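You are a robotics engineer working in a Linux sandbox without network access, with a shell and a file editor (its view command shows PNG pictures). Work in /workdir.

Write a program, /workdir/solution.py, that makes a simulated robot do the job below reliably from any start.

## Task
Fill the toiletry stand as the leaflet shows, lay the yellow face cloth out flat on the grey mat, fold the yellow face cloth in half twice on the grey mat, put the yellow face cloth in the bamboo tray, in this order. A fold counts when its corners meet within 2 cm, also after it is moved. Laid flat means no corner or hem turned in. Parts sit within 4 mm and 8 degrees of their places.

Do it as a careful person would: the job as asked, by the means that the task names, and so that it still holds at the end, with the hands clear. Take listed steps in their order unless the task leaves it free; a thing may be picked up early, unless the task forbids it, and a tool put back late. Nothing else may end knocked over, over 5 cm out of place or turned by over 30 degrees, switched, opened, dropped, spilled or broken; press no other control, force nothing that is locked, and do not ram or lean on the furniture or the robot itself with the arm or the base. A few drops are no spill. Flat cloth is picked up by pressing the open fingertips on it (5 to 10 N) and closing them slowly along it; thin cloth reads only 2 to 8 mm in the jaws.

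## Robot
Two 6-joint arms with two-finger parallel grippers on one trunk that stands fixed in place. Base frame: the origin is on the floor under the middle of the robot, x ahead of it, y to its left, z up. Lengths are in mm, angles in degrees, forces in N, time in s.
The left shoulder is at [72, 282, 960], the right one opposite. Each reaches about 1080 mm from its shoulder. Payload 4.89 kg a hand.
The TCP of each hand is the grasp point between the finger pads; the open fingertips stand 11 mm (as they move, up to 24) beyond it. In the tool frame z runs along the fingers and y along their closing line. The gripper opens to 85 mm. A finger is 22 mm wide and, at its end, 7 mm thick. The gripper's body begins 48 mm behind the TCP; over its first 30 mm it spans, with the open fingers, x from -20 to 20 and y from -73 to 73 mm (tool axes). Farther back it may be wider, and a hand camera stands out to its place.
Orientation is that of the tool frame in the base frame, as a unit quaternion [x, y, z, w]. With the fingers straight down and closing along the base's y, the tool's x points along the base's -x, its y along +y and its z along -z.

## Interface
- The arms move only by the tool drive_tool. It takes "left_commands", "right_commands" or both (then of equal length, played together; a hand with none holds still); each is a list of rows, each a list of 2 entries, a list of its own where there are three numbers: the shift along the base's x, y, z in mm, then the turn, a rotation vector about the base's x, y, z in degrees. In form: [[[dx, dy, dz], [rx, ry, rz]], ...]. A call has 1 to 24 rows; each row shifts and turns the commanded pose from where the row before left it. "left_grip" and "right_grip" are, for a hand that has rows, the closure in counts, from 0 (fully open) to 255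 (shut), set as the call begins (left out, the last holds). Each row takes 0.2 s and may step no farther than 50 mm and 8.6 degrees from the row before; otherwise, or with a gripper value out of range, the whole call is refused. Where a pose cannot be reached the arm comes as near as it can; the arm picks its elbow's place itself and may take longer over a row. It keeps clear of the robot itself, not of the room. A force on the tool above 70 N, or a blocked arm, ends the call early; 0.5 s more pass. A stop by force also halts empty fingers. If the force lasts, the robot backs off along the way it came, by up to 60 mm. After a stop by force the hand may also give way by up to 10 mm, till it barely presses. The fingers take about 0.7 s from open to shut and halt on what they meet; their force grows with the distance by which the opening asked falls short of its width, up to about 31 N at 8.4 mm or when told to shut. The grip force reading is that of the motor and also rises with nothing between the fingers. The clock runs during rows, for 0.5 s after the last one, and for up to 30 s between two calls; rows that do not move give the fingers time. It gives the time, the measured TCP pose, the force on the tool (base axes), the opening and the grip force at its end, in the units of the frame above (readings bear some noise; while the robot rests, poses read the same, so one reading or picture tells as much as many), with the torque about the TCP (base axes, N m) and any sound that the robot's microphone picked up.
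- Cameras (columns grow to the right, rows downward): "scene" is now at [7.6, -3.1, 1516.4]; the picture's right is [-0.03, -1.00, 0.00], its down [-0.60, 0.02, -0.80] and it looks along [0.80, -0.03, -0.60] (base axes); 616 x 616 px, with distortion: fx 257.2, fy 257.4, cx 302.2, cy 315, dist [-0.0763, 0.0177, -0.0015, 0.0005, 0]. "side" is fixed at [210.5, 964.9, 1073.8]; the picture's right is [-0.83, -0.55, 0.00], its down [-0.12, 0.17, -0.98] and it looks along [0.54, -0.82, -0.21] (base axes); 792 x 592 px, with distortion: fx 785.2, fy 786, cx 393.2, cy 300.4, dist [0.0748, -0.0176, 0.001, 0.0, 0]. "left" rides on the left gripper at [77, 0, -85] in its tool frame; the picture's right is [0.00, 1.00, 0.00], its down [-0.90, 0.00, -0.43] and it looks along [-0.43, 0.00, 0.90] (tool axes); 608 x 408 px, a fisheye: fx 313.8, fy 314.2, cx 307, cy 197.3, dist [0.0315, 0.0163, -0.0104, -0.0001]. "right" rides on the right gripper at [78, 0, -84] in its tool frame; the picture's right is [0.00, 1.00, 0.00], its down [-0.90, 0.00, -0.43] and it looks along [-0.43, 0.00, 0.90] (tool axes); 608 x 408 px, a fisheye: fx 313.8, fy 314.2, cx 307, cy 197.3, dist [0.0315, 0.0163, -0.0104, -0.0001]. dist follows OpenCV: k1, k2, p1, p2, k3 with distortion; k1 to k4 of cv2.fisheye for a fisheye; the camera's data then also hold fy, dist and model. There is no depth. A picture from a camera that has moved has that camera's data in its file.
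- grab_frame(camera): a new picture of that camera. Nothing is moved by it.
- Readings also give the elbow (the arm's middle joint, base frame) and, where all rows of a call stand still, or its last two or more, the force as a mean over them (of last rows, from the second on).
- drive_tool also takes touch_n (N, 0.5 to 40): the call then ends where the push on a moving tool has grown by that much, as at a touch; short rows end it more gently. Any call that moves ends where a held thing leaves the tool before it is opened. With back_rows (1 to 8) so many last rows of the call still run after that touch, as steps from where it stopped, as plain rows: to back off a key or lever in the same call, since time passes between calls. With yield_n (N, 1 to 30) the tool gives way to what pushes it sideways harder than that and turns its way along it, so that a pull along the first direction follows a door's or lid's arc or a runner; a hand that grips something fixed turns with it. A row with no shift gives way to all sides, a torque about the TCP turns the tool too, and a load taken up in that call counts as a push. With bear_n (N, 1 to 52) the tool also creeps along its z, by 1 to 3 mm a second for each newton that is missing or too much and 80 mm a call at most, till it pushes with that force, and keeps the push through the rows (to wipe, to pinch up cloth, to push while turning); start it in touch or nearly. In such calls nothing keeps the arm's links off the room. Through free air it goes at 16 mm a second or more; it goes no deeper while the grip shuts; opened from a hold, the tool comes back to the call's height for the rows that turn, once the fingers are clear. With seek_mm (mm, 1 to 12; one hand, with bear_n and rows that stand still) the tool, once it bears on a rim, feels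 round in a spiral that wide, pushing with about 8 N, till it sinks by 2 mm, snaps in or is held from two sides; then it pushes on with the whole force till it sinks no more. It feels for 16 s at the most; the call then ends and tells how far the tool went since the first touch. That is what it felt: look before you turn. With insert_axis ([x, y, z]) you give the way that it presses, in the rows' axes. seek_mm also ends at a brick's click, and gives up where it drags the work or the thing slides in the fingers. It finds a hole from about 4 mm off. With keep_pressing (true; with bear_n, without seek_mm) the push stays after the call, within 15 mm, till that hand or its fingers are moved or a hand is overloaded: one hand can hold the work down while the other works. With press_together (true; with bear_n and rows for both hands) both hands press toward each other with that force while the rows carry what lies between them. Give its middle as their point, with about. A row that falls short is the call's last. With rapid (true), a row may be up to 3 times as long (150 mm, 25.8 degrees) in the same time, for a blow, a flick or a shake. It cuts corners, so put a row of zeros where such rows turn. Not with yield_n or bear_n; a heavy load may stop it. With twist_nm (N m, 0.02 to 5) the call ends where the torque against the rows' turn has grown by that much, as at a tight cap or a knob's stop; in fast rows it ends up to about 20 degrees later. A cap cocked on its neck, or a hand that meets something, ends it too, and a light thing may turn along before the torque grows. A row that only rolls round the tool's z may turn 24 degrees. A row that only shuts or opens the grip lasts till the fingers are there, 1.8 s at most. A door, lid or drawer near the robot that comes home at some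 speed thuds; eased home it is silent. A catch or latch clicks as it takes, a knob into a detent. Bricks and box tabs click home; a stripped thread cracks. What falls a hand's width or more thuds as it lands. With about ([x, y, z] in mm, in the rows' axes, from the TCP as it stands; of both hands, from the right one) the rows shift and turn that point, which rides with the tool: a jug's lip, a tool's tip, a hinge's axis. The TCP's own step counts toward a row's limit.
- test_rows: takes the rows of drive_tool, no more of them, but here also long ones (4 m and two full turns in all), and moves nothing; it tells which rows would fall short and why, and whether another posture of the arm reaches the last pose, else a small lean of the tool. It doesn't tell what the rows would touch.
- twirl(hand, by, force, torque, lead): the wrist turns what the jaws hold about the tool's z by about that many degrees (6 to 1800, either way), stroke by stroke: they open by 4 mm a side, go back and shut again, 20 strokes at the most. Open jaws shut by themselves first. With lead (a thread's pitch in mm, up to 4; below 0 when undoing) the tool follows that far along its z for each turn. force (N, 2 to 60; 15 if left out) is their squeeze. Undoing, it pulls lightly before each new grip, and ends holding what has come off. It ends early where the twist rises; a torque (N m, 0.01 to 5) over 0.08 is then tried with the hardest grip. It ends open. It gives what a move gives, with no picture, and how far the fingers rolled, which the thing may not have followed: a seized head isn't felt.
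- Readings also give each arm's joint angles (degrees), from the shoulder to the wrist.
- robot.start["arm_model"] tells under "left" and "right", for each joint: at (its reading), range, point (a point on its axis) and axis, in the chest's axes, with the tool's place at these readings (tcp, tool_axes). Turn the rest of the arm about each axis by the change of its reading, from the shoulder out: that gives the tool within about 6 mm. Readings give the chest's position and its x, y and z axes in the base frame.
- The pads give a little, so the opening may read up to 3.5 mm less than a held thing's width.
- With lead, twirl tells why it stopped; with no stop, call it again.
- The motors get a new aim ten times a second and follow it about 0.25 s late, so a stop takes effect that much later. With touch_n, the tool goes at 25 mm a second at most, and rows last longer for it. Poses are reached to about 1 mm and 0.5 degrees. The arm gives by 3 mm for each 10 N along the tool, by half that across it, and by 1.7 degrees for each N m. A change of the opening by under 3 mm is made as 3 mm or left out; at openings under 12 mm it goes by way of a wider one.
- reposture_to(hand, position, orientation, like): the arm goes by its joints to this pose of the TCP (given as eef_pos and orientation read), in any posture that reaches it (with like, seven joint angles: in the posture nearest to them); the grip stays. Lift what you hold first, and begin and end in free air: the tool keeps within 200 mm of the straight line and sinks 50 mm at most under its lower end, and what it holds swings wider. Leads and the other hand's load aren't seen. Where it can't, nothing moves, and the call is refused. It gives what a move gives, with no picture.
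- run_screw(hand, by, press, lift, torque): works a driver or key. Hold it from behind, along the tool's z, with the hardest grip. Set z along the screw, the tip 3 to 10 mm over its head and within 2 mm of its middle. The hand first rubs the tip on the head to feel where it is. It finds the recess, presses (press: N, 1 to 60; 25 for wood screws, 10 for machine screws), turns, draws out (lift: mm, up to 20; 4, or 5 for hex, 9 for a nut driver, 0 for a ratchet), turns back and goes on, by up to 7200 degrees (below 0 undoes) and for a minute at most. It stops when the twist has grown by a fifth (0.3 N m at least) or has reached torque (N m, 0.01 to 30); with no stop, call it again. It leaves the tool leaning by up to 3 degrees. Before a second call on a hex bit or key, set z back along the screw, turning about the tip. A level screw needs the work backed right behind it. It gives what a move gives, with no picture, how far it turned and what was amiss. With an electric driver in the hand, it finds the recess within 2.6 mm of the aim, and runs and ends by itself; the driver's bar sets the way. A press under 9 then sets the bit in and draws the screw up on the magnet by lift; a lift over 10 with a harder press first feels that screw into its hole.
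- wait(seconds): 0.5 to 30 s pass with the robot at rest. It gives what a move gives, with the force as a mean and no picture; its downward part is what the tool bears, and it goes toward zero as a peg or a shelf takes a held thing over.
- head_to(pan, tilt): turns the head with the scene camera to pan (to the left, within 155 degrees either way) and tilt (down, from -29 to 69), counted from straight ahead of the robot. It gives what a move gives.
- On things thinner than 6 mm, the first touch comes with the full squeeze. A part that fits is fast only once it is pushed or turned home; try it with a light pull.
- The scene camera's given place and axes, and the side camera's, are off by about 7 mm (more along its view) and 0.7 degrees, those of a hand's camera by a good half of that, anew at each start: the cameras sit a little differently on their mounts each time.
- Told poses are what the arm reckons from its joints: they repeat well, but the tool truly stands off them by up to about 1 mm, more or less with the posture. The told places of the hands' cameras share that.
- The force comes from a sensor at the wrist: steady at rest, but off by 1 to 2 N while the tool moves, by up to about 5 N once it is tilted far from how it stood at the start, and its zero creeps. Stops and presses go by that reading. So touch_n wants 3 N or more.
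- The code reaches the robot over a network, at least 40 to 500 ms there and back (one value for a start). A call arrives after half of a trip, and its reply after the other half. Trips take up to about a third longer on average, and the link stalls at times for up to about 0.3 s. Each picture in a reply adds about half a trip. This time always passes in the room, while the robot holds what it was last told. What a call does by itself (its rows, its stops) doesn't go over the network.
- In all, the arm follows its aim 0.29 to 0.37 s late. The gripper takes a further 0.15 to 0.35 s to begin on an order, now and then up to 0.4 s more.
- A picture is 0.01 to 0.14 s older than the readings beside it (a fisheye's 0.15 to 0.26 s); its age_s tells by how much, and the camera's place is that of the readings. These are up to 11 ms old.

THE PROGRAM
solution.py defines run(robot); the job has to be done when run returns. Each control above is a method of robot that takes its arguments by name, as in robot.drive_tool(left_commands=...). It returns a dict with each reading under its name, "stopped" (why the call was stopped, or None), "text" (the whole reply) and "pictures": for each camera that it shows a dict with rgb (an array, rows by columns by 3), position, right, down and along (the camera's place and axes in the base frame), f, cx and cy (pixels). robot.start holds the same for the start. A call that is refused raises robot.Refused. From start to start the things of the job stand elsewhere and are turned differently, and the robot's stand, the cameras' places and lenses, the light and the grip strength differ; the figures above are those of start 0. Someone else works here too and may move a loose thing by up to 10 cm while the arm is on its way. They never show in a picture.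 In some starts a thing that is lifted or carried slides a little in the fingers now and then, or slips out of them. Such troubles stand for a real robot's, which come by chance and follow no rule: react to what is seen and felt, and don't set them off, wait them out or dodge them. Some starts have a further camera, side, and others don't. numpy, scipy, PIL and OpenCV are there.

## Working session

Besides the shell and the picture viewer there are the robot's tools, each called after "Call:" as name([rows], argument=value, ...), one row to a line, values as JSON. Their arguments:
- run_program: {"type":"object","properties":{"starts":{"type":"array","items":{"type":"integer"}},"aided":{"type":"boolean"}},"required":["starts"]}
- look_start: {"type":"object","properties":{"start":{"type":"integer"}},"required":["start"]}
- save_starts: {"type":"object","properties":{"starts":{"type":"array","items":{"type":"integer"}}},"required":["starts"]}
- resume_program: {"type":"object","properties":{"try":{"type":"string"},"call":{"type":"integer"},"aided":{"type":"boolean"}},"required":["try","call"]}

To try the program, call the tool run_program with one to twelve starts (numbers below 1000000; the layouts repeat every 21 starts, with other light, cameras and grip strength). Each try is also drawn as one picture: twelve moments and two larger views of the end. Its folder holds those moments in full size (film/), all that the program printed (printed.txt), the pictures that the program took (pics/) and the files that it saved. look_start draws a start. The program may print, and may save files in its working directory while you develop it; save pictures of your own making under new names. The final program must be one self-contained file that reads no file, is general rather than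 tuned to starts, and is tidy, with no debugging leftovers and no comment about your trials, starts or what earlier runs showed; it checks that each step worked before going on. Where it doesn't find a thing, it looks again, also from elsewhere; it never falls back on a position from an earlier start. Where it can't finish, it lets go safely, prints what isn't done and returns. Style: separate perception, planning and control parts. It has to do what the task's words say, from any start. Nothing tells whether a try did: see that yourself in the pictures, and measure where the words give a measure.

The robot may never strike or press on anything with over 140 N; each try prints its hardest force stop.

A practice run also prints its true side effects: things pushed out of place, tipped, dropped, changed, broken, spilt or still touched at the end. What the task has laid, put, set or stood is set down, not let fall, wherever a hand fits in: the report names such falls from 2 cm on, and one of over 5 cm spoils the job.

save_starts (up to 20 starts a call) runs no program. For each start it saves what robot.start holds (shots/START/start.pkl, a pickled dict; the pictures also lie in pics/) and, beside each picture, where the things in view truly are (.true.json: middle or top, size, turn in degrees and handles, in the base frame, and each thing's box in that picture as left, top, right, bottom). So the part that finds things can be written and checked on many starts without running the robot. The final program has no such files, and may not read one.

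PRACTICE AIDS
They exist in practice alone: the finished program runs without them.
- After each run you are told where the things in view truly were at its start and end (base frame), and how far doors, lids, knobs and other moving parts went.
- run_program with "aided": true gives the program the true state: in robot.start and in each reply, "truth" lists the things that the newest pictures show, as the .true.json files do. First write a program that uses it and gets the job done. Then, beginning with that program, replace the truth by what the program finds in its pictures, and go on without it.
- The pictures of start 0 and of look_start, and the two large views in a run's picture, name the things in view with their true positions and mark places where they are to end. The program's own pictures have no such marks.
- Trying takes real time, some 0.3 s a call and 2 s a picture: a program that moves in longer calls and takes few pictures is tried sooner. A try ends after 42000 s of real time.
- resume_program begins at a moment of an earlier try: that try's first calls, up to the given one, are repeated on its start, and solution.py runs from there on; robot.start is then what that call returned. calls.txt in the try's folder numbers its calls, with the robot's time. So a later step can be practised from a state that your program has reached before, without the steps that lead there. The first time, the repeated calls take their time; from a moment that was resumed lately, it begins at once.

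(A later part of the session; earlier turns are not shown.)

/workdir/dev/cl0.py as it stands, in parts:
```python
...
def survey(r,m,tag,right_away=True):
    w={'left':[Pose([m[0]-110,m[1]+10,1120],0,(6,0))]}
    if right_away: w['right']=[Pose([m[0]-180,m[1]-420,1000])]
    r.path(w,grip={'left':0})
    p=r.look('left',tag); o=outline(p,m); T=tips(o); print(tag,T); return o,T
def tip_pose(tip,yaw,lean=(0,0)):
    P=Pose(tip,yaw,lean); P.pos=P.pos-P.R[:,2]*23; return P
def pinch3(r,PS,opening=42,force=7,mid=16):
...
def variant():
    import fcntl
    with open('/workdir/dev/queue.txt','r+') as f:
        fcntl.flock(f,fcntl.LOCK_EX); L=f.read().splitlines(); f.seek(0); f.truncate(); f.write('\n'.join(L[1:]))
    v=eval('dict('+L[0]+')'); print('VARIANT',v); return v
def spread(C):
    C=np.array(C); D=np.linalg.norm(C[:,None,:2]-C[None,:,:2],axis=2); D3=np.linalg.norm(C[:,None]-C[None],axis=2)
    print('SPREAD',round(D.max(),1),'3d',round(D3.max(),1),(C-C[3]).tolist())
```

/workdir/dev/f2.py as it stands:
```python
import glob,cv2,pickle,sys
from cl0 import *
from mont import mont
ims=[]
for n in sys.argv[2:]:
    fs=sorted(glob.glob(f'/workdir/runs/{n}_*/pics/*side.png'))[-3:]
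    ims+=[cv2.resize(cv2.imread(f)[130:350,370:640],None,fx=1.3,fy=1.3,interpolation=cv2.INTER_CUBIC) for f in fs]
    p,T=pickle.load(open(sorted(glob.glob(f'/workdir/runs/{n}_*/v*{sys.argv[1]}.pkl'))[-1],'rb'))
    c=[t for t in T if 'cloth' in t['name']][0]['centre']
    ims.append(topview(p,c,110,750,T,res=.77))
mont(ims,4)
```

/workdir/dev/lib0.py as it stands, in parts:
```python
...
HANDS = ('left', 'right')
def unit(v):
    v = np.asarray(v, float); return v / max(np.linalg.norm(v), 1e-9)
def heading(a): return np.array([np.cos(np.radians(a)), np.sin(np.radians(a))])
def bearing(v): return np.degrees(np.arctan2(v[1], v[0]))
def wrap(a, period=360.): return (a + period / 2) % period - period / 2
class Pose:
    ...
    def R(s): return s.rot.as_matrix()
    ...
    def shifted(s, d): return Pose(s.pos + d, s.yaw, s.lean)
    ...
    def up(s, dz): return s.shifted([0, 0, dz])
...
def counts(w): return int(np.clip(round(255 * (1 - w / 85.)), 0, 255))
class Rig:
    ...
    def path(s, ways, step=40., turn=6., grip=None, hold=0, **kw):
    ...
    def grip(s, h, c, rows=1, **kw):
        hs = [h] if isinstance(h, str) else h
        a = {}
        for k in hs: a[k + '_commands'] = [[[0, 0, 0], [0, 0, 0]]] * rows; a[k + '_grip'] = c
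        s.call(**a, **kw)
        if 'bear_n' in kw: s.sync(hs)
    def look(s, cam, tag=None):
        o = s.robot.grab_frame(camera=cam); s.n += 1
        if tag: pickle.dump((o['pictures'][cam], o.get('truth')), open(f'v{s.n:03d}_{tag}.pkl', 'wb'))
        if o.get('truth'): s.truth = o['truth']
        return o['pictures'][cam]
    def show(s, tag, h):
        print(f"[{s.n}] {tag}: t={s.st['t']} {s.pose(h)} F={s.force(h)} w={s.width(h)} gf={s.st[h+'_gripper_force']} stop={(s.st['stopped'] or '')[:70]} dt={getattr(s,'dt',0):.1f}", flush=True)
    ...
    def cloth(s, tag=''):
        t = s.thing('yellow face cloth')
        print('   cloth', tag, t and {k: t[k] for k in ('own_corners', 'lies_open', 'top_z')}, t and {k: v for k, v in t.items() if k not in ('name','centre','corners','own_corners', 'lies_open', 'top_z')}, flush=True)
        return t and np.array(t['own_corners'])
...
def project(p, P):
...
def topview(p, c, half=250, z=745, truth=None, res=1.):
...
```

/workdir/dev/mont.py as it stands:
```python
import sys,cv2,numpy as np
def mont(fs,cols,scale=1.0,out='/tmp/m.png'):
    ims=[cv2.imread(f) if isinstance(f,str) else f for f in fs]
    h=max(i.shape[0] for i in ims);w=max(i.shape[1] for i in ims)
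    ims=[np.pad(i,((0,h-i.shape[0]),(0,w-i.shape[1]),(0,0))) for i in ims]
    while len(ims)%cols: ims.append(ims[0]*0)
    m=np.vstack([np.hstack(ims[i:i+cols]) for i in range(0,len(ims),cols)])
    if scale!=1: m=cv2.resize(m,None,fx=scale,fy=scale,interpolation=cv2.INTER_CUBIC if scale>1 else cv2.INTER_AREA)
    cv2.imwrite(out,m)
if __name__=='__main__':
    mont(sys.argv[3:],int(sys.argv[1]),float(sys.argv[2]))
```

```bash
cd /workdir; for n in 015 016 017 018; do grep -E "VARIANT|shut|laid|SPREAD|OFF" runs/${n}_start3/log.txt | cut -c1-150 | uniq; done; cd dev; sed -i 's/\[170:390,350:620\]/[130:350,370:640]/' f2.py; python3 f2.py tray 015 016 017 018
```

```text
VARIANT {'d': 90, 'yaw': 0, 'op': 62, 'out': 6, 'ln': 14, 'g': 42, 'z': 10}
[8] shut: t=192.8 Pose([ 704.  -112.8  777.3], 0.1, [ 0.3 14.3]) F=[-0.1 -1.  17.4] w=9.6 gf=29.1 stop= dt=18.3
SPREAD 22.4 3d 33.8 [[-6.0, 14.0, 27.0], [4.0, -6.0, 33.0], [-6.0, 4.0, 15.0], [0.0, 0.0, 0.0]]
SPREAD 33.2 3d 38.3 [[-9.0, 32.0, 19.0], [0.0, 13.0, 36.0], [-8.0, 16.0, 11.0], [0.0, 0.0, 0.0]]
[14] laid: t=207.1 Pose([ 737.  -359.1  781.6], 6.2, [-2.8 25.2]) F=[-0.7  3.3 10.2] w=9.2 gf=27.6 stop= dt=24.0
SPREAD 31.1 3d 34.1 [[-23.0, 21.0, 14.0], [-10.0, 2.0, 3.0], [-21.0, 22.0, 4.0], [0.0, 0.0, 0.0]]
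VARIANT {'d': 45, 'yaw': -45, 'op': 62, 'out': 2, 'ln': 14, 'g': 45, 'z': 10}
[8] shut: t=192.4 Pose([ 649.5 -113.6  775.3], -44.7, [10.8 10.5]) F=[ 4.2  4.6 13.1] w=9.6 gf=27.7 stop= dt=22.1
SPREAD 16.3 3d 23.6 [[-6.0, 6.0, 22.0], [5.0, -6.0, 7.0], [-4.0, 3.0, 8.0], [0.0, 0.0, 0.0]]
SPREAD 17.0 3d 22.4 [[-2.0, 10.0, 20.0], [6.0, -5.0, 7.0], [-3.0, 4.0, 8.0], [0.0, 0.0, 0.0]]
[14] laid: t=207.8 Pose([ 687.6 -373.7  779.4], -38.9, [15.7 19.4]) F=[0.7 1.7 6.8] w=8.9 gf=24.7 stop= dt=33.5
SPREAD 18.4 3d 22.0 [[-10.0, 0.0, 18.0], [3.0, -13.0, 6.0], [-5.0, -2.0, 6.0], [0.0, 0.0, 0.0]]
VARIANT {'d': 0, 'yaw': 90, 'op': 62, 'out': 6, 'ln': 14, 'g': 42, 'z': 10, 'side': -25}
[8] shut: t=193.7 Pose([653.  -84.6 775.9], 90.2, [14.9  0.1]) F=[ 4.1  2.2 15.5] w=11.6 gf=29.4 stop= dt=17.4
SPREAD 20.6 3d 41.2 [[15.0, 5.0, 38.0], [7.0, -14.0, 24.0], [7.0, 3.0, 17.0], [0.0, 0.0, 0.0]]
SPREAD 25.0 3d 40.6 [[24.0, 7.0, 32.0], [9.0, -12.0, 18.0], [6.0, 4.0, 12.0], [0.0, 0.0, 0.0]]
[14] laid: t=207.9 Pose([ 689.1 -322.1  781.6], 96.1, [24.8  2.2]) F=[2.4 1.4 7.9] w=8.9 gf=28.2 stop= dt=26.8
SPREAD 26.0 3d 30.0 [[-25.0, 7.0, 15.0], [-9.0, -12.0, 5.0], [-11.0, 2.0, 3.0], [0.0, 0.0, 0.0]]
VARIANT {'d': -90, 'yaw': 0, 'op': 70, 'out': 6, 'ln': 14, 'g': 42, 'z': 10}
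[8] shut: t=196.5 Pose([704.  -14.7 773.7], -0.1, [  0.3 -14.8]) F=[ 1.1 -5.4 11.9] w=15.2 gf=29.0 stop= dt=22.7
SPREAD 20.2 3d 25.2 [[-4.0, 16.0, 19.0], [3.0, -3.0, 6.0], [-4.0, 3.0, 5.0], [0.0, 0.0, 0.0]]
SPREAD 37.4 3d 56.2 [[-10.0, -36.0, 42.0], [1.0, -32.0, 10.0], [-3.0, -21.0, 6.0], [0.0, 0.0, 0.0]]
[14] laid: t=210.2 Pose([ 728.3 -272.1  780.2], 6.2, [  2.4 -24.7]) F=[-0.6 -1.8  6.6] w=14.5 gf=25.7 stop= dt=35.7
SPREAD 30.4 3d 33.9 [[-8.0, -2.0, 16.0], [6.0, -29.0, 1.0], [-6.0, -7.0, 5.0], [0.0, 0.0, 0.0]]
```

View /tmp/m.png

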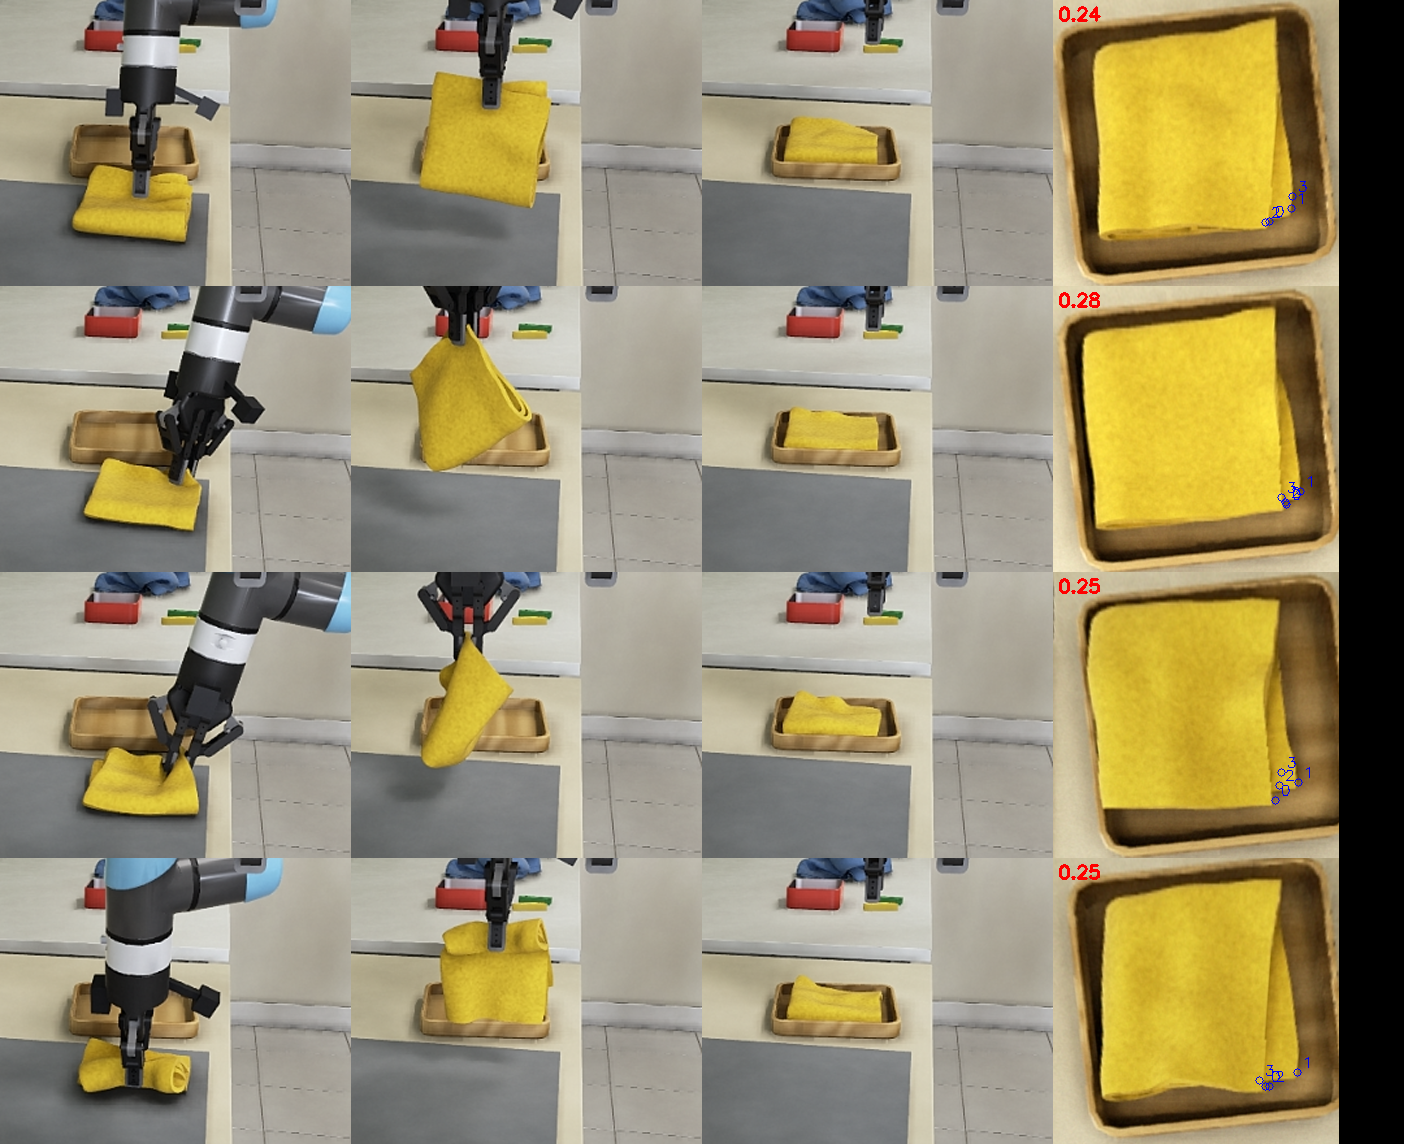

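```bash
cd /workdir; cat > solution.py <<'E'
import sys; sys.path.insert(0,'/workdir/dev')
from cl0 import *
def run(robot):
    r = Rig(robot); r.look('left'); V=variant()
    C = r.cloth(); m=np.array([785.,0])
    e=np.array([0,1.]); inw=np.array([-1.,0])
    def go(*seq,**kw): return r.path({h:[s[h] for s in seq] for h in HANDS},**kw)
    G={'left':C[0,:2]-e*(16+V['s'])-inw*V['gl'],'right':C[3,:2]+e*(16-V['s'])-inw*V['gr']}
    S={h:r.cmd[h] for h in HANDS}
    seq=[]
    for f,z,l in ((.05,25,0),(.2,65,0),(.5,95,10),(.8,70,25),(.95,35,30),(1,5,30)):
        seq.append({h:Pose([*(S[h].pos[:2]+f*(G[h]-S[h].pos[:2])-[23*np.sin(np.radians(l)),0]),770+z],S[h].yaw,(l,0)) for h in HANDS})
    go(*seq,step=20)
    r.grip(list(HANDS),counts(25),rows=1); r.cloth()
    r.path({h:[r.cmd[h].shifted([-15,0,25]),r.cmd[h].shifted([-30,0,120])] for h in HANDS},step=20); r.cloth()
    o,T=survey(r,m,'fold1'); C=r.cloth(); print('FOLD1',C[1]-C[0],C[2]-C[3])
    def near(p): return min(T,key=lambda t:np.linalg.norm(t.apex-p)).apex
    w=V['w']
    a=near([640,140])*w+near([770,140])*(1-w); b=near([640,-140])*w+near([770,-140])*(1-w); print(a,b)
    op=V['op']
    d=unit(b-a); P=tip_pose([*(a+d*(op/2-6)),754],wrap(bearing(d)+90),d*V['ln'])
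    r.go('left',P.up(130))
    pinch3(r,{'left':P},opening=op); r.cloth()
    S=r.cmd['left']; G=b-d*V['g']; seq=[]; s=S.pos[:2]+S.R[:2,2]*23; L=30
    for f,z,l in ((.05,25,6),(.2,65,0),(.5,100,-L/3),(.8,75,-L*.8),(.95,40,-L),(1,16,-L)):
        seq.append(tip_pose([*(s+f*(G-s)),748+z],S.yaw,d*l))
    r.go('left',*seq,step=20); r.show('folded','left'); r.cloth()
    r.grip('left',counts(30),rows=1); r.cloth()
    r.go('left',r.cmd['left'].shifted([*d*15,25]),r.cmd['left'].shifted([*d*30,120]),step=20); r.cloth()
    o,T=survey(r,m,'fold2'); C=r.cloth(); r.look('side'); spread(C)
    h='right'
    tray=np.array([733,-317.]); ty=6
    r.go('left',Pose([600,300,1100]))
    d=heading(45); op=V['op3']; ext=97
    a=near([640,-125]); print(a)
    P=tip_pose([*(a+d*(op/2-2)),760],-45,d*14)
    r.go(h,P.up(130))
    pinch3(r,{h:P},opening=op,mid=26); r.look('side'); spread(r.cloth())
    S=r.cmd[h]; s=S.pos[:2]+S.R[:2,2]*23; L=ext*2-45+10
    r.go(h,tip_pose([*(s+d*L*.15),748+L*.5],S.yaw),tip_pose([*(s+d*L*.55),748+L*.95],S.yaw),tip_pose([*(s+d*L*.7),748+L+50],S.yaw),step=20,hold=1)
    d=heading(45+ty); yaw=S.yaw+ty; t=tray+d*ext; G=tray-d*(ext-45)
    r.go(h,tip_pose([*(t-d*25),751+L+45],yaw),step=25,hold=1); r.cloth()
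    seq=[tip_pose([*(t-d*25+f*(G-t+d*25)),751+z],yaw,d*l) for f,z,l in ((0,L*.92,0),(.25,L*.75,5),(.6,L*.45,15),(.9,L*.17,25),(1,10,25))]
    r.go(h,*seq,step=15); r.show('laid',h); r.cloth()
    r.grip(h,counts(40),rows=1); r.cloth()
    r.go(h,r.cmd[h].shifted([*-d*10,25]),r.cmd[h].shifted([*-d*20,120]),step=20); r.cloth()
    r.go(h,Pose([tray[0]-50,tray[1],950]),grip=0); r.look(h,'tray'); spread(r.cloth()); r.look('side')
E
cat > dev/queue.txt <<'E'
s=9,gl=31,gr=34,w=.65,op=50,ln=9,g=58,op3=62
s=14,gl=31,gr=34,w=.65,op=50,ln=9,g=58,op3=54
E
```

```text
(no output)
```

Call:
resume_program(try="009_start3", call=47, aided=true)

```text
start 3: the program ran to its end; ended at 216 s after 35 calls; force stops 0; side effects: none; picture: runs/019_start3/film.png
truly, at the start (base frame, mm): toiletry stand middle [830.0, 259.0, 751.0], turned -92.0 degrees; footed soap dish middle [657.0, 424.0, 756.0], turned 131.0 degrees; shampoo bottle middle [660.0, 340.0, 782.0], turned -54.0 degrees; shower gel bottle middle [830.0, 439.0, 782.0], turned 71.0 degrees; lotion bottle middle [957.0, 442.0, 782.0], turned 173.0 degrees; tooth mug middle [756.0, 391.0, 777.0], turned -58.0 degrees; round guest soap middle [765.0, 519.0, 750.0], turned -3.0 degrees; yellow face cloth middle [962.0, -360.0, 758.0], its own corners [[1036.0, -285.0, 743.0], [993.0, -421.0, 745.0], [951.0, -462.0, 743.0], [859.0, -260.0, 748.0]], 36% lying open; grey mat top [785.0, 0.0, 743.0], turned -90.0 degrees; bamboo tray top [733.0, -317.0, 746.0], turned -84.0 degrees; bamboo tray middle [733.0, -317.0, 753.0], turned -84.0 degrees
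truly, at the end (base frame, mm): toiletry stand middle [830.0, 259.0, 751.0], turned -92.0 degrees; footed soap dish middle [657.0, 424.0, 756.0], turned 131.0 degrees; shampoo bottle middle [660.0, 340.0, 782.0], turned -54.0 degrees; shower gel bottle middle [830.0, 439.0, 782.0], turned 71.0 degrees; lotion bottle middle [957.0, 442.0, 782.0], turned 173.0 degrees; tooth mug middle [756.0, 391.0, 777.0], turned -58.0 degrees; round guest soap middle [765.0, 519.0, 750.0], turned -3.0 degrees; yellow face cloth middle [726.0, -311.0, 758.0], its own corners [[673.0, -375.0, 775.0], [676.0, -388.0, 759.0], [677.0, -387.0, 753.0], [674.0, -381.0, 749.0]], 27% lying open; grey mat top [785.0, 0.0, 743.0], turned -90.0 degrees; bamboo tray top [733.0, -317.0, 746.0], turned -84.0 degrees; bamboo tray middle [733.0, -317.0, 753.0], turned -84.0 degrees
```

Call:
resume_program(try="009_start3", call=47, aided=true)

```text
start 3: the program ran to its end; ended at 218 s after 36 calls; force stops 0; side effects: none; picture: runs/020_start3/film.png
truly, at the start (base frame, mm): toiletry stand middle [830.0, 259.0, 751.0], turned -92.0 degrees; footed soap dish middle [657.0, 424.0, 756.0], turned 131.0 degrees; shampoo bottle middle [660.0, 340.0, 782.0], turned -54.0 degrees; shower gel bottle middle [830.0, 439.0, 782.0], turned 71.0 degrees; lotion bottle middle [957.0, 442.0, 782.0], turned 173.0 degrees; tooth mug middle [756.0, 391.0, 777.0], turned -58.0 degrees; round guest soap middle [765.0, 519.0, 750.0], turned -3.0 degrees; yellow face cloth middle [962.0, -360.0, 758.0], its own corners [[1036.0, -285.0, 743.0], [993.0, -421.0, 745.0], [951.0, -462.0, 743.0], [859.0, -260.0, 748.0]], 36% lying open; grey mat top [785.0, 0.0, 743.0], turned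 -90.0 degrees; bamboo tray top [733.0, -317.0, 746.0], turned -84.0 degrees; bamboo tray middle [733.0, -317.0, 753.0], turned -84.0 degrees
truly, at the end (base frame, mm): toiletry stand middle [830.0, 259.0, 751.0], turned -92.0 degrees; footed soap dish middle [657.0, 424.0, 756.0], turned 131.0 degrees; shampoo bottle middle [660.0, 340.0, 782.0], turned -54.0 degrees; shower gel bottle middle [830.0, 439.0, 782.0], turned 71.0 degrees; lotion bottle middle [957.0, 442.0, 782.0], turned 173.0 degrees; tooth mug middle [756.0, 391.0, 777.0], turned -58.0 degrees; round guest soap middle [765.0, 519.0, 750.0], turned -3.0 degrees; yellow face cloth middle [733.0, -304.0, 759.0], its own corners [[681.0, -366.0, 778.0], [681.0, -377.0, 769.0], [684.0, -376.0, 764.0], [690.0, -368.0, 757.0]], 26% lying open; grey mat top [785.0, 0.0, 743.0], turned -90.0 degrees; bamboo tray top [733.0, -317.0, 746.0], turned -84.0 degrees; bamboo tray middle [733.0, -317.0, 753.0], turned -84.0 degrees
```

```bash
cd /workdir; for n in 019 020; do grep -E "VARIANT|FOLD1|shut|laid|SPREAD|OFF" runs/${n}_start3/log.txt | cut -c1-150 | uniq; done; cd dev; cat > tv.py <<'E'
import glob,cv2,pickle,sys
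from cl0 import *
from mont import mont
ims=[]; half=int(sys.argv[2])
for pat in sys.argv[3:]:
  for f in sorted(glob.glob('/workdir/runs/'+pat)):
    p,T=pickle.load(open(f,'rb'))
    c=[t for t in T if 'cloth' in t['name']][0]['centre']
    ims.append(topview(p,c,half,750,T,res=half/170))
mont(ims,int(sys.argv[1]))
E
python3 tv.py 3 160 '019*/v*.pkl' '020*/v*.pkl'
```

```text
VARIANT {'s': 9, 'gl': 31, 'gr': 34, 'w': 0.65, 'op': 50, 'ln': 9, 'g': 58, 'op3': 62}
FOLD1 [ -3. -11.  18.] [ 1. -7.  7.]
[11] shut: t=161.2 Pose([681.8 122.4 771.7], 0.8, [ 0.6 -9.6]) F=[ 0.1 -3.5  8.8] w=10.9 gf=28.7 stop= dt=12.6
SPREAD 18.2 3d 24.4 [[3.0, 12.0, 21.0], [1.0, -1.0, 11.0], [0.0, -6.0, 5.0], [0.0, 0.0, 0.0]]
[25] shut: t=191.6 Pose([ 656.6 -118.2  774.7], -45.1, [10.4 10.5]) F=[ 4.9  5.4 12.5] w=11.6 gf=25.9 stop= dt=26.3
SPREAD 8.6 3d 29.4 [[-3.0, 4.0, 29.0], [-1.0, -2.0, 13.0], [2.0, -3.0, 7.0], [0.0, 0.0, 0.0]]
[30] laid: t=205.7 Pose([ 691.  -366.6  779.3], -39.2, [15.6 19.2]) F=[0.7 2.1 5.7] w=10.6 gf=22.2 stop= dt=30.2
SPREAD 13.3 3d 26.7 [[-1.0, 6.0, 26.0], [2.0, -7.0, 10.0], [3.0, -6.0, 4.0], [0.0, 0.0, 0.0]]
VARIANT {'s': 14, 'gl': 31, 'gr': 34, 'w': 0.65, 'op': 50, 'ln': 9, 'g': 58, 'op3': 54}
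FOLD1 [-13. -16.  16.] [  4. -15.   8.]
[11] shut: t=161.6 Pose([684.6 121.1 772.2], 0.5, [ 0.6 -9.4]) F=[ 0.4 -2.7  8.7] w=9.6 gf=30.4 stop= dt=8.6
SPREAD 17.5 3d 23.4 [[5.0, 11.0, 20.0], [-2.0, -5.0, 11.0], [0.0, -4.0, 5.0], [0.0, 0.0, 0.0]]
[26] shut: t=194.5 Pose([ 651.7 -126.4  774.9], -44.9, [10.4 10.4]) F=[ 4.7  5.5 12.5] w=9.2 gf=26.8 stop= dt=26.7
SPREAD 3.2 3d 22.2 [[2.0, -2.0, 22.0], [0.0, -3.0, 10.0], [1.0, -3.0, 6.0], [0.0, 0.0, 0.0]]
[31] laid: t=208.4 Pose([ 692.4 -365.9  780.6], -39.2, [15.7 19. ]) F=[0.7 2.4 8.4] w=7.9 gf=23.1 stop= dt=25.5
SPREAD 12.7 3d 22.9 [[-9.0, 2.0, 21.0], [-9.0, -9.0, 12.0], [-6.0, -8.0, 7.0], [0.0, 0.0, 0.0]]
```

View /tmp/m.png

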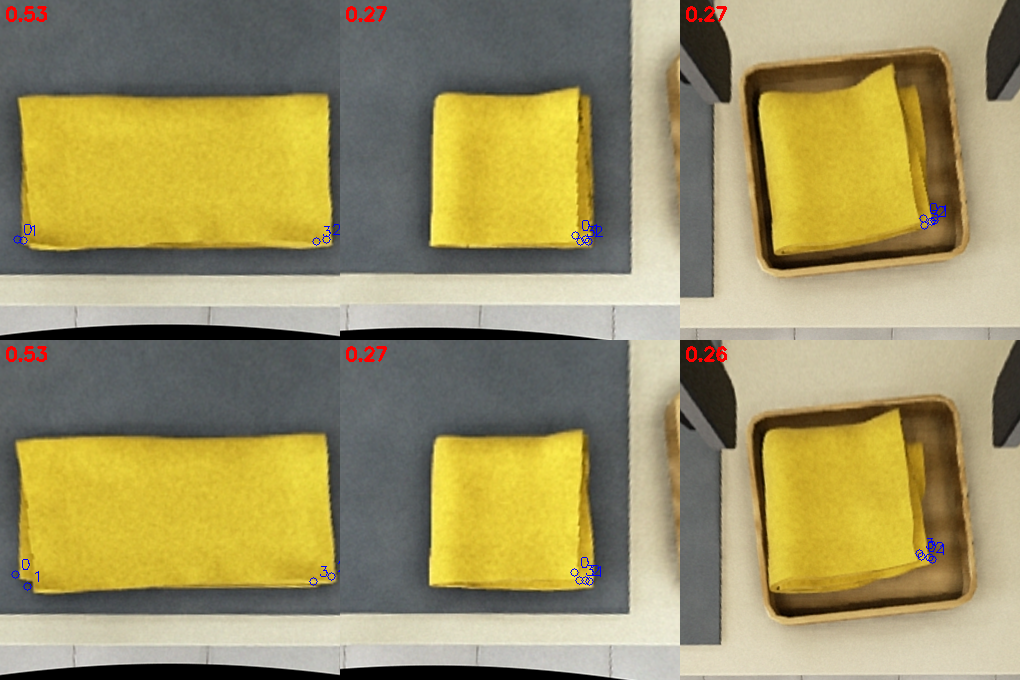

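```bash
cd /workdir/dev; python3 - <<'E'
import glob,cv2,pickle,json
from cl0 import *
from mont import mont
ims=[]
for s in range(21):
    d=pickle.load(open(f'/workdir/shots/{s}/start.pkl','rb'))
    T=json.load(open(f'/workdir/shots/{s}/pics/000_left.true.json'))['things']
    st=[t for t in T if t['name']=='toiletry stand']
    print(s,d['left_eef_pos'],d['right_eef_pos'],st and (st[0]['centre'],st[0]['yaw']))
    if not st or len(ims)>=6: continue
    p=d['pictures']['left']; c=np.array(st[0]['centre']); a=st[0]['yaw']+90
    if abs(p['position'][1]-c[1])>120: continue
    u=np.arange(-180,180,.33); v=np.arange(-45,45,.33)
    U,V=np.meshgrid(u,v); P=c[:2]+U[...,None]*heading(a)+V[...,None]*heading(a+90)
    uv=project(p,np.dstack([P,U*0+762])).astype(np.float32)
    im=cv2.remap(p['rgb'][:,:,::-1].copy(),uv[...,0],uv[...,1],cv2.INTER_CUBIC)
    im=(255*(im/255.)**.6).astype(np.uint8)
    for k in range(-160,161,20): cv2.line(im,(int((k+180)/.33),0),(int((k+180)/.33),8 if k else 20),(255,0,0))
    ims.append(im[:,:])
mont(ims[:3],1)
E
```

```text
0 [703.2, 339.8, 1030.5] [530.2, -181.8, 1026.1] ([830.0, 246.0, 751.0], -95.0)
1 [409.5, 589.1, 1058.7] [483.1, -284.4, 1076.1] ([757.0, 157.0, 751.0], -87.0)
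2 [659.2, 280.1, 1080.1] [529.5, -183.8, 1070.1] ([785.0, 250.0, 751.0], -90.0)
3 [649.8, 344.1, 1027.4] [711.6, -287.9, 984.8] ([830.0, 259.0, 751.0], -92.0)
4 [572.1, 351.8, 1003.4] [574.6, -173.5, 986.1] ([808.0, 251.0, 751.0], -95.0)
5 [587.0, 188.7, 1083.3] [515.8, -219.9, 994.3] ([798.0, 211.0, 751.0], -89.0)
6 [557.8, 229.3, 1068.3] [624.5, -164.5, 1049.9] ([782.0, 245.0, 751.0], -91.0)
7 [394.1, 624.6, 1033.2] [581.4, -197.6, 1038.4] ([804.0, 232.0, 751.0], -90.0)
8 [399.1, 635.1, 983.7] [676.7, -282.3, 991.3] ([794.0, 245.0, 751.0], -86.0)
9 [398.7, 593.8, 1059.4] [694.3, -368.4, 1017.1] ([790.0, 154.0, 751.0], -95.0)
10 [491.1, 269.9, 1062.1] [576.2, -175.0, 1050.2] ([834.0, 301.0, 751.0], -88.0)
11 [635.1, 363.8, 1012.7] [657.0, -191.6, 1030.9] ([841.0, 236.0, 751.0], -91.0)
12 [402.8, 632.5, 988.1] [536.5, -160.4, 1081.2] ([844.0, 271.0, 751.0], -87.0)
13 [616.2, 397.9, 1027.5] [549.6, -111.3, 1036.0] ([792.0, 290.0, 751.0], -90.0)
14 [676.2, 258.9, 1040.1] [508.3, -236.8, 1044.2] ([777.0, 167.0, 751.0], -86.0)
15 [618.5, 235.0, 1001.9] [627.3, -214.0, 1072.2] ([873.0, 244.0, 751.0], -90.0)
16 [572.6, 317.3, 1059.9] [516.3, -218.9, 1089.1] ([829.0, 240.0, 751.0], -92.0)
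17 [367.3, 671.8, 1000.1] [534.4, -169.6, 1071.5] ([813.0, 345.0, 751.0], -86.0)
18 [645.1, 278.1, 995.9] [541.2, -148.1, 1067.3] ([781.0, 240.0, 751.0], -92.0)
19 [508.1, 237.5, 1077.9] [684.3, -290.4, 1031.2] ([775.0, 260.0, 751.0], -89.0)
20 [416.5, 598.0, 981.0] [599.5, -271.8, 1089.6] ([804.0, 148.0, 751.0], -90.0)
```

View /tmp/m.png

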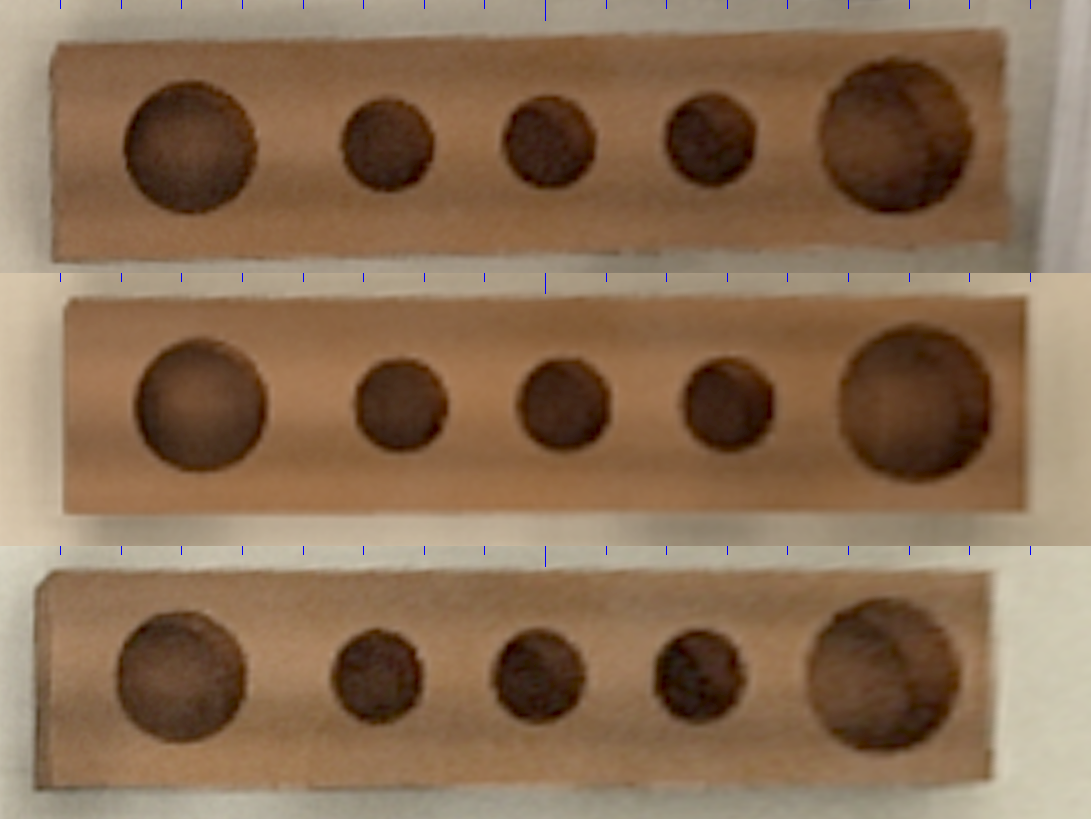

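```bash
cd /workdir/dev; python3 - <<'E'
import glob,cv2,pickle,json,os
from cl0 import *
from mont import mont
best={}
for s in range(40):
    f=f'/workdir/shots/{s}/pics/000_side.true.json'
    if not os.path.exists(f): continue
    d=pickle.load(open(f'/workdir/shots/{s}/start.pkl','rb')); p=d['pictures']['side']
    for t in json.load(open(f))['things']:
        if any(k in t['name'] for k in ('shampoo','mug','soap')):
            dist=np.linalg.norm(np.array(t['centre'])-p['position'])
            b=t['box']
            if b[0]>5 and b[3]<585 and b[2]<787 and dist<best.get(t['name'],(1e9,))[0]: best[t['name']]=(dist,p,t)
ims=[]
for k,(dist,p,t) in best.items():
    c=np.array(t['centre']); v=unit((c-p['position'])[:2]); u=np.array([v[1],-v[0]])
    print(k,dist,'elev',np.degrees(np.arcsin((p['position'][2]-c[2])/dist)))
    U,Z=np.meshgrid(np.arange(-42,42,.25),np.arange(850,715,-.25))
    uv=project(p,np.dstack([c[0]+U*u[0],c[1]+U*u[1],Z])).astype(np.float32)
    im=cv2.remap(p['rgb'][:,:,::-1].copy(),uv[...,0],uv[...,1],cv2.INTER_CUBIC)
    for z in range(720,850,10): cv2.line(im,(0,int((850-z)*4)),(10 if z!=740 else 30,int((850-z)*4)),(255,0,0))
    ims.append(im)
mont(ims,4)
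E
```

```text
footed soap dish 724.202437167951 elev 31.056150115920502
shampoo bottle 710.7447783839146 elev 28.04799268521053
tooth mug 743.333148729424 elev 28.317030102805386
round guest soap 631.4513520454287 elev 35.21233033658477
```

View /tmp/m.png

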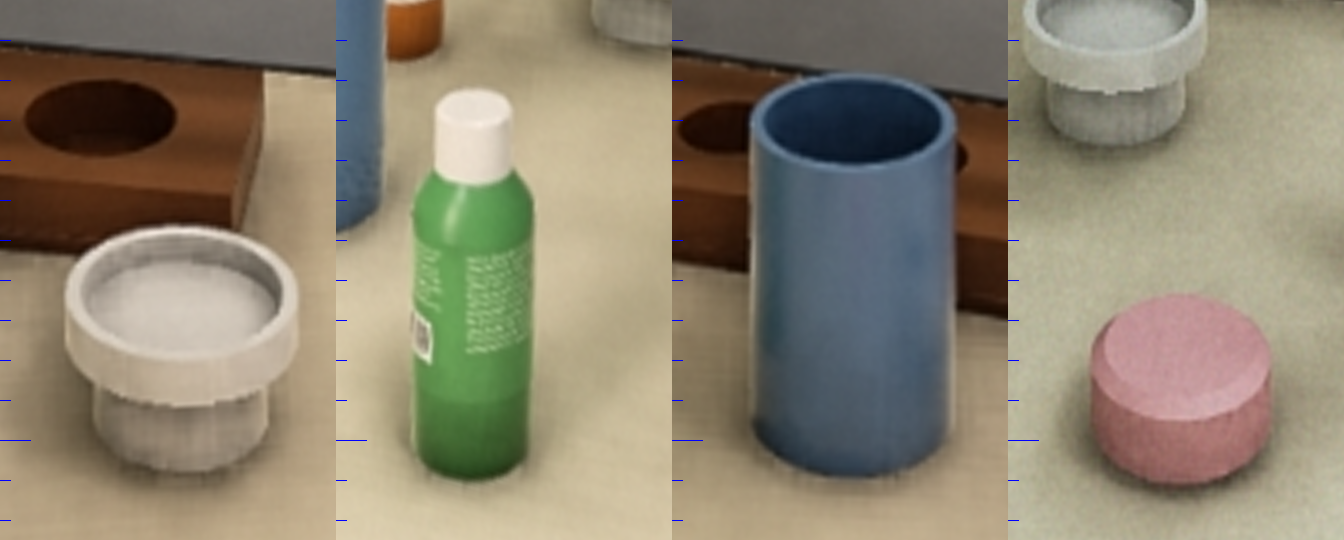

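```bash
cd /workdir/dev; python3 - <<'E'
import glob,cv2,pickle,json,os
from cl0 import *
from mont import mont
from collections import defaultdict
S=defaultdict(list); ims=[]
for s in range(40):
    d=pickle.load(open(f'/workdir/shots/{s}/start.pkl','rb')); p=d['pictures']['left']
    T=json.load(open(f'/workdir/shots/{s}/pics/000_left.true.json'))['things']
    rgb=cv2.GaussianBlur(p['rgb'].astype(np.float32),(0,0),1)
    if s==0: print(p['right'],p['position'],p['dist'], d['arm_model']['left'].keys() if isinstance(d['arm_model']['left'],dict) else '')
    def col(P):
        uv=project(p,np.array(P,float)).reshape(-1,2); uv=uv[(uv[:,0]>2)&(uv[:,0]<605)&(uv[:,1]>2)&(uv[:,1]<235)].astype(int)
        return np.median(rgb[uv[:,1],uv[:,0]],0) if len(uv) else None
    X,Y=np.meshgrid(np.arange(610,1000,10),np.arange(300,650,10)); tab=col(np.dstack([X,Y,X*0+740]))
    if s%3==0 and len(ims)<12: ims.append(p['rgb'][:,:,::-1])
    if tab is None: continue
    S['table'].append(np.r_[np.log(tab[0]/tab[1]),np.log(tab[2]/tab[1]),np.log(tab[1]/255)])
    for t in T:
        c=np.array(t.get('centre',t.get('top')),float)
        if 'stand' in t['name']: c=c+[0,25,11]
        if 'dish' in t['name']: c=c+[0,0,8]
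        q=col(c+np.random.uniform(-6,6,(30,3)))
        if q is not None and not('tray' in t['name'] or 'cloth' in t['name']):
            q=(q+3)/(tab+3); S[t['name']].append([np.log(q[0]/q[1]),np.log(q[2]/q[1]),np.log(q[1])])
np.set_printoptions(precision=2)
for k,v in S.items(): print(k,len(v),np.min(v,0),np.median(v,0),np.max(v,0))
mont(ims,4,.58)
E
```

```text
[0. 1. 0.] [ 626.9  339.7 1114.8] [ 0.  0. -0. -0.] dict_keys(['at', 'range', 'point', 'axis', 'slides', 'tcp', 'tool_axes'])
table 27 [ 0.   -0.2  -0.43] [ 0.06 -0.15 -0.27] [ 0.12 -0.09 -0.01]
toiletry stand 4 [ 0.4  -0.52 -1.27] [ 0.43 -0.5  -1.19] [ 0.45 -0.46 -0.87]
footed soap dish 17 [-0.08  0.04 -0.03] [-0.04  0.09  0.05] [-0.01  0.13  0.24]
lotion bottle 8 [ 0.32 -0.75 -0.77] [ 0.46 -0.73 -0.55] [ 0.48 -0.33 -0.28]
round guest soap 15 [ 0.14  0.08 -0.31] [ 0.22  0.15 -0.16] [ 0.3   0.19 -0.06]
grey mat 14 [-0.1   0.1  -0.75] [-0.08  0.14 -0.63] [-0.05  0.18 -0.41]
shampoo bottle 8 [-0.58 -0.45 -0.59] [-0.48 -0.43 -0.46] [-0.05  0.08  0.12]
tooth mug 5 [-0.54  0.27 -3.08] [-0.33  0.33 -0.75] [-0.21  0.61 -0.6 ]
shower gel bottle 10 [ 0.    0.15 -0.92] [ 0.24  0.64 -0.77] [ 0.29  0.73 -0.02]
```

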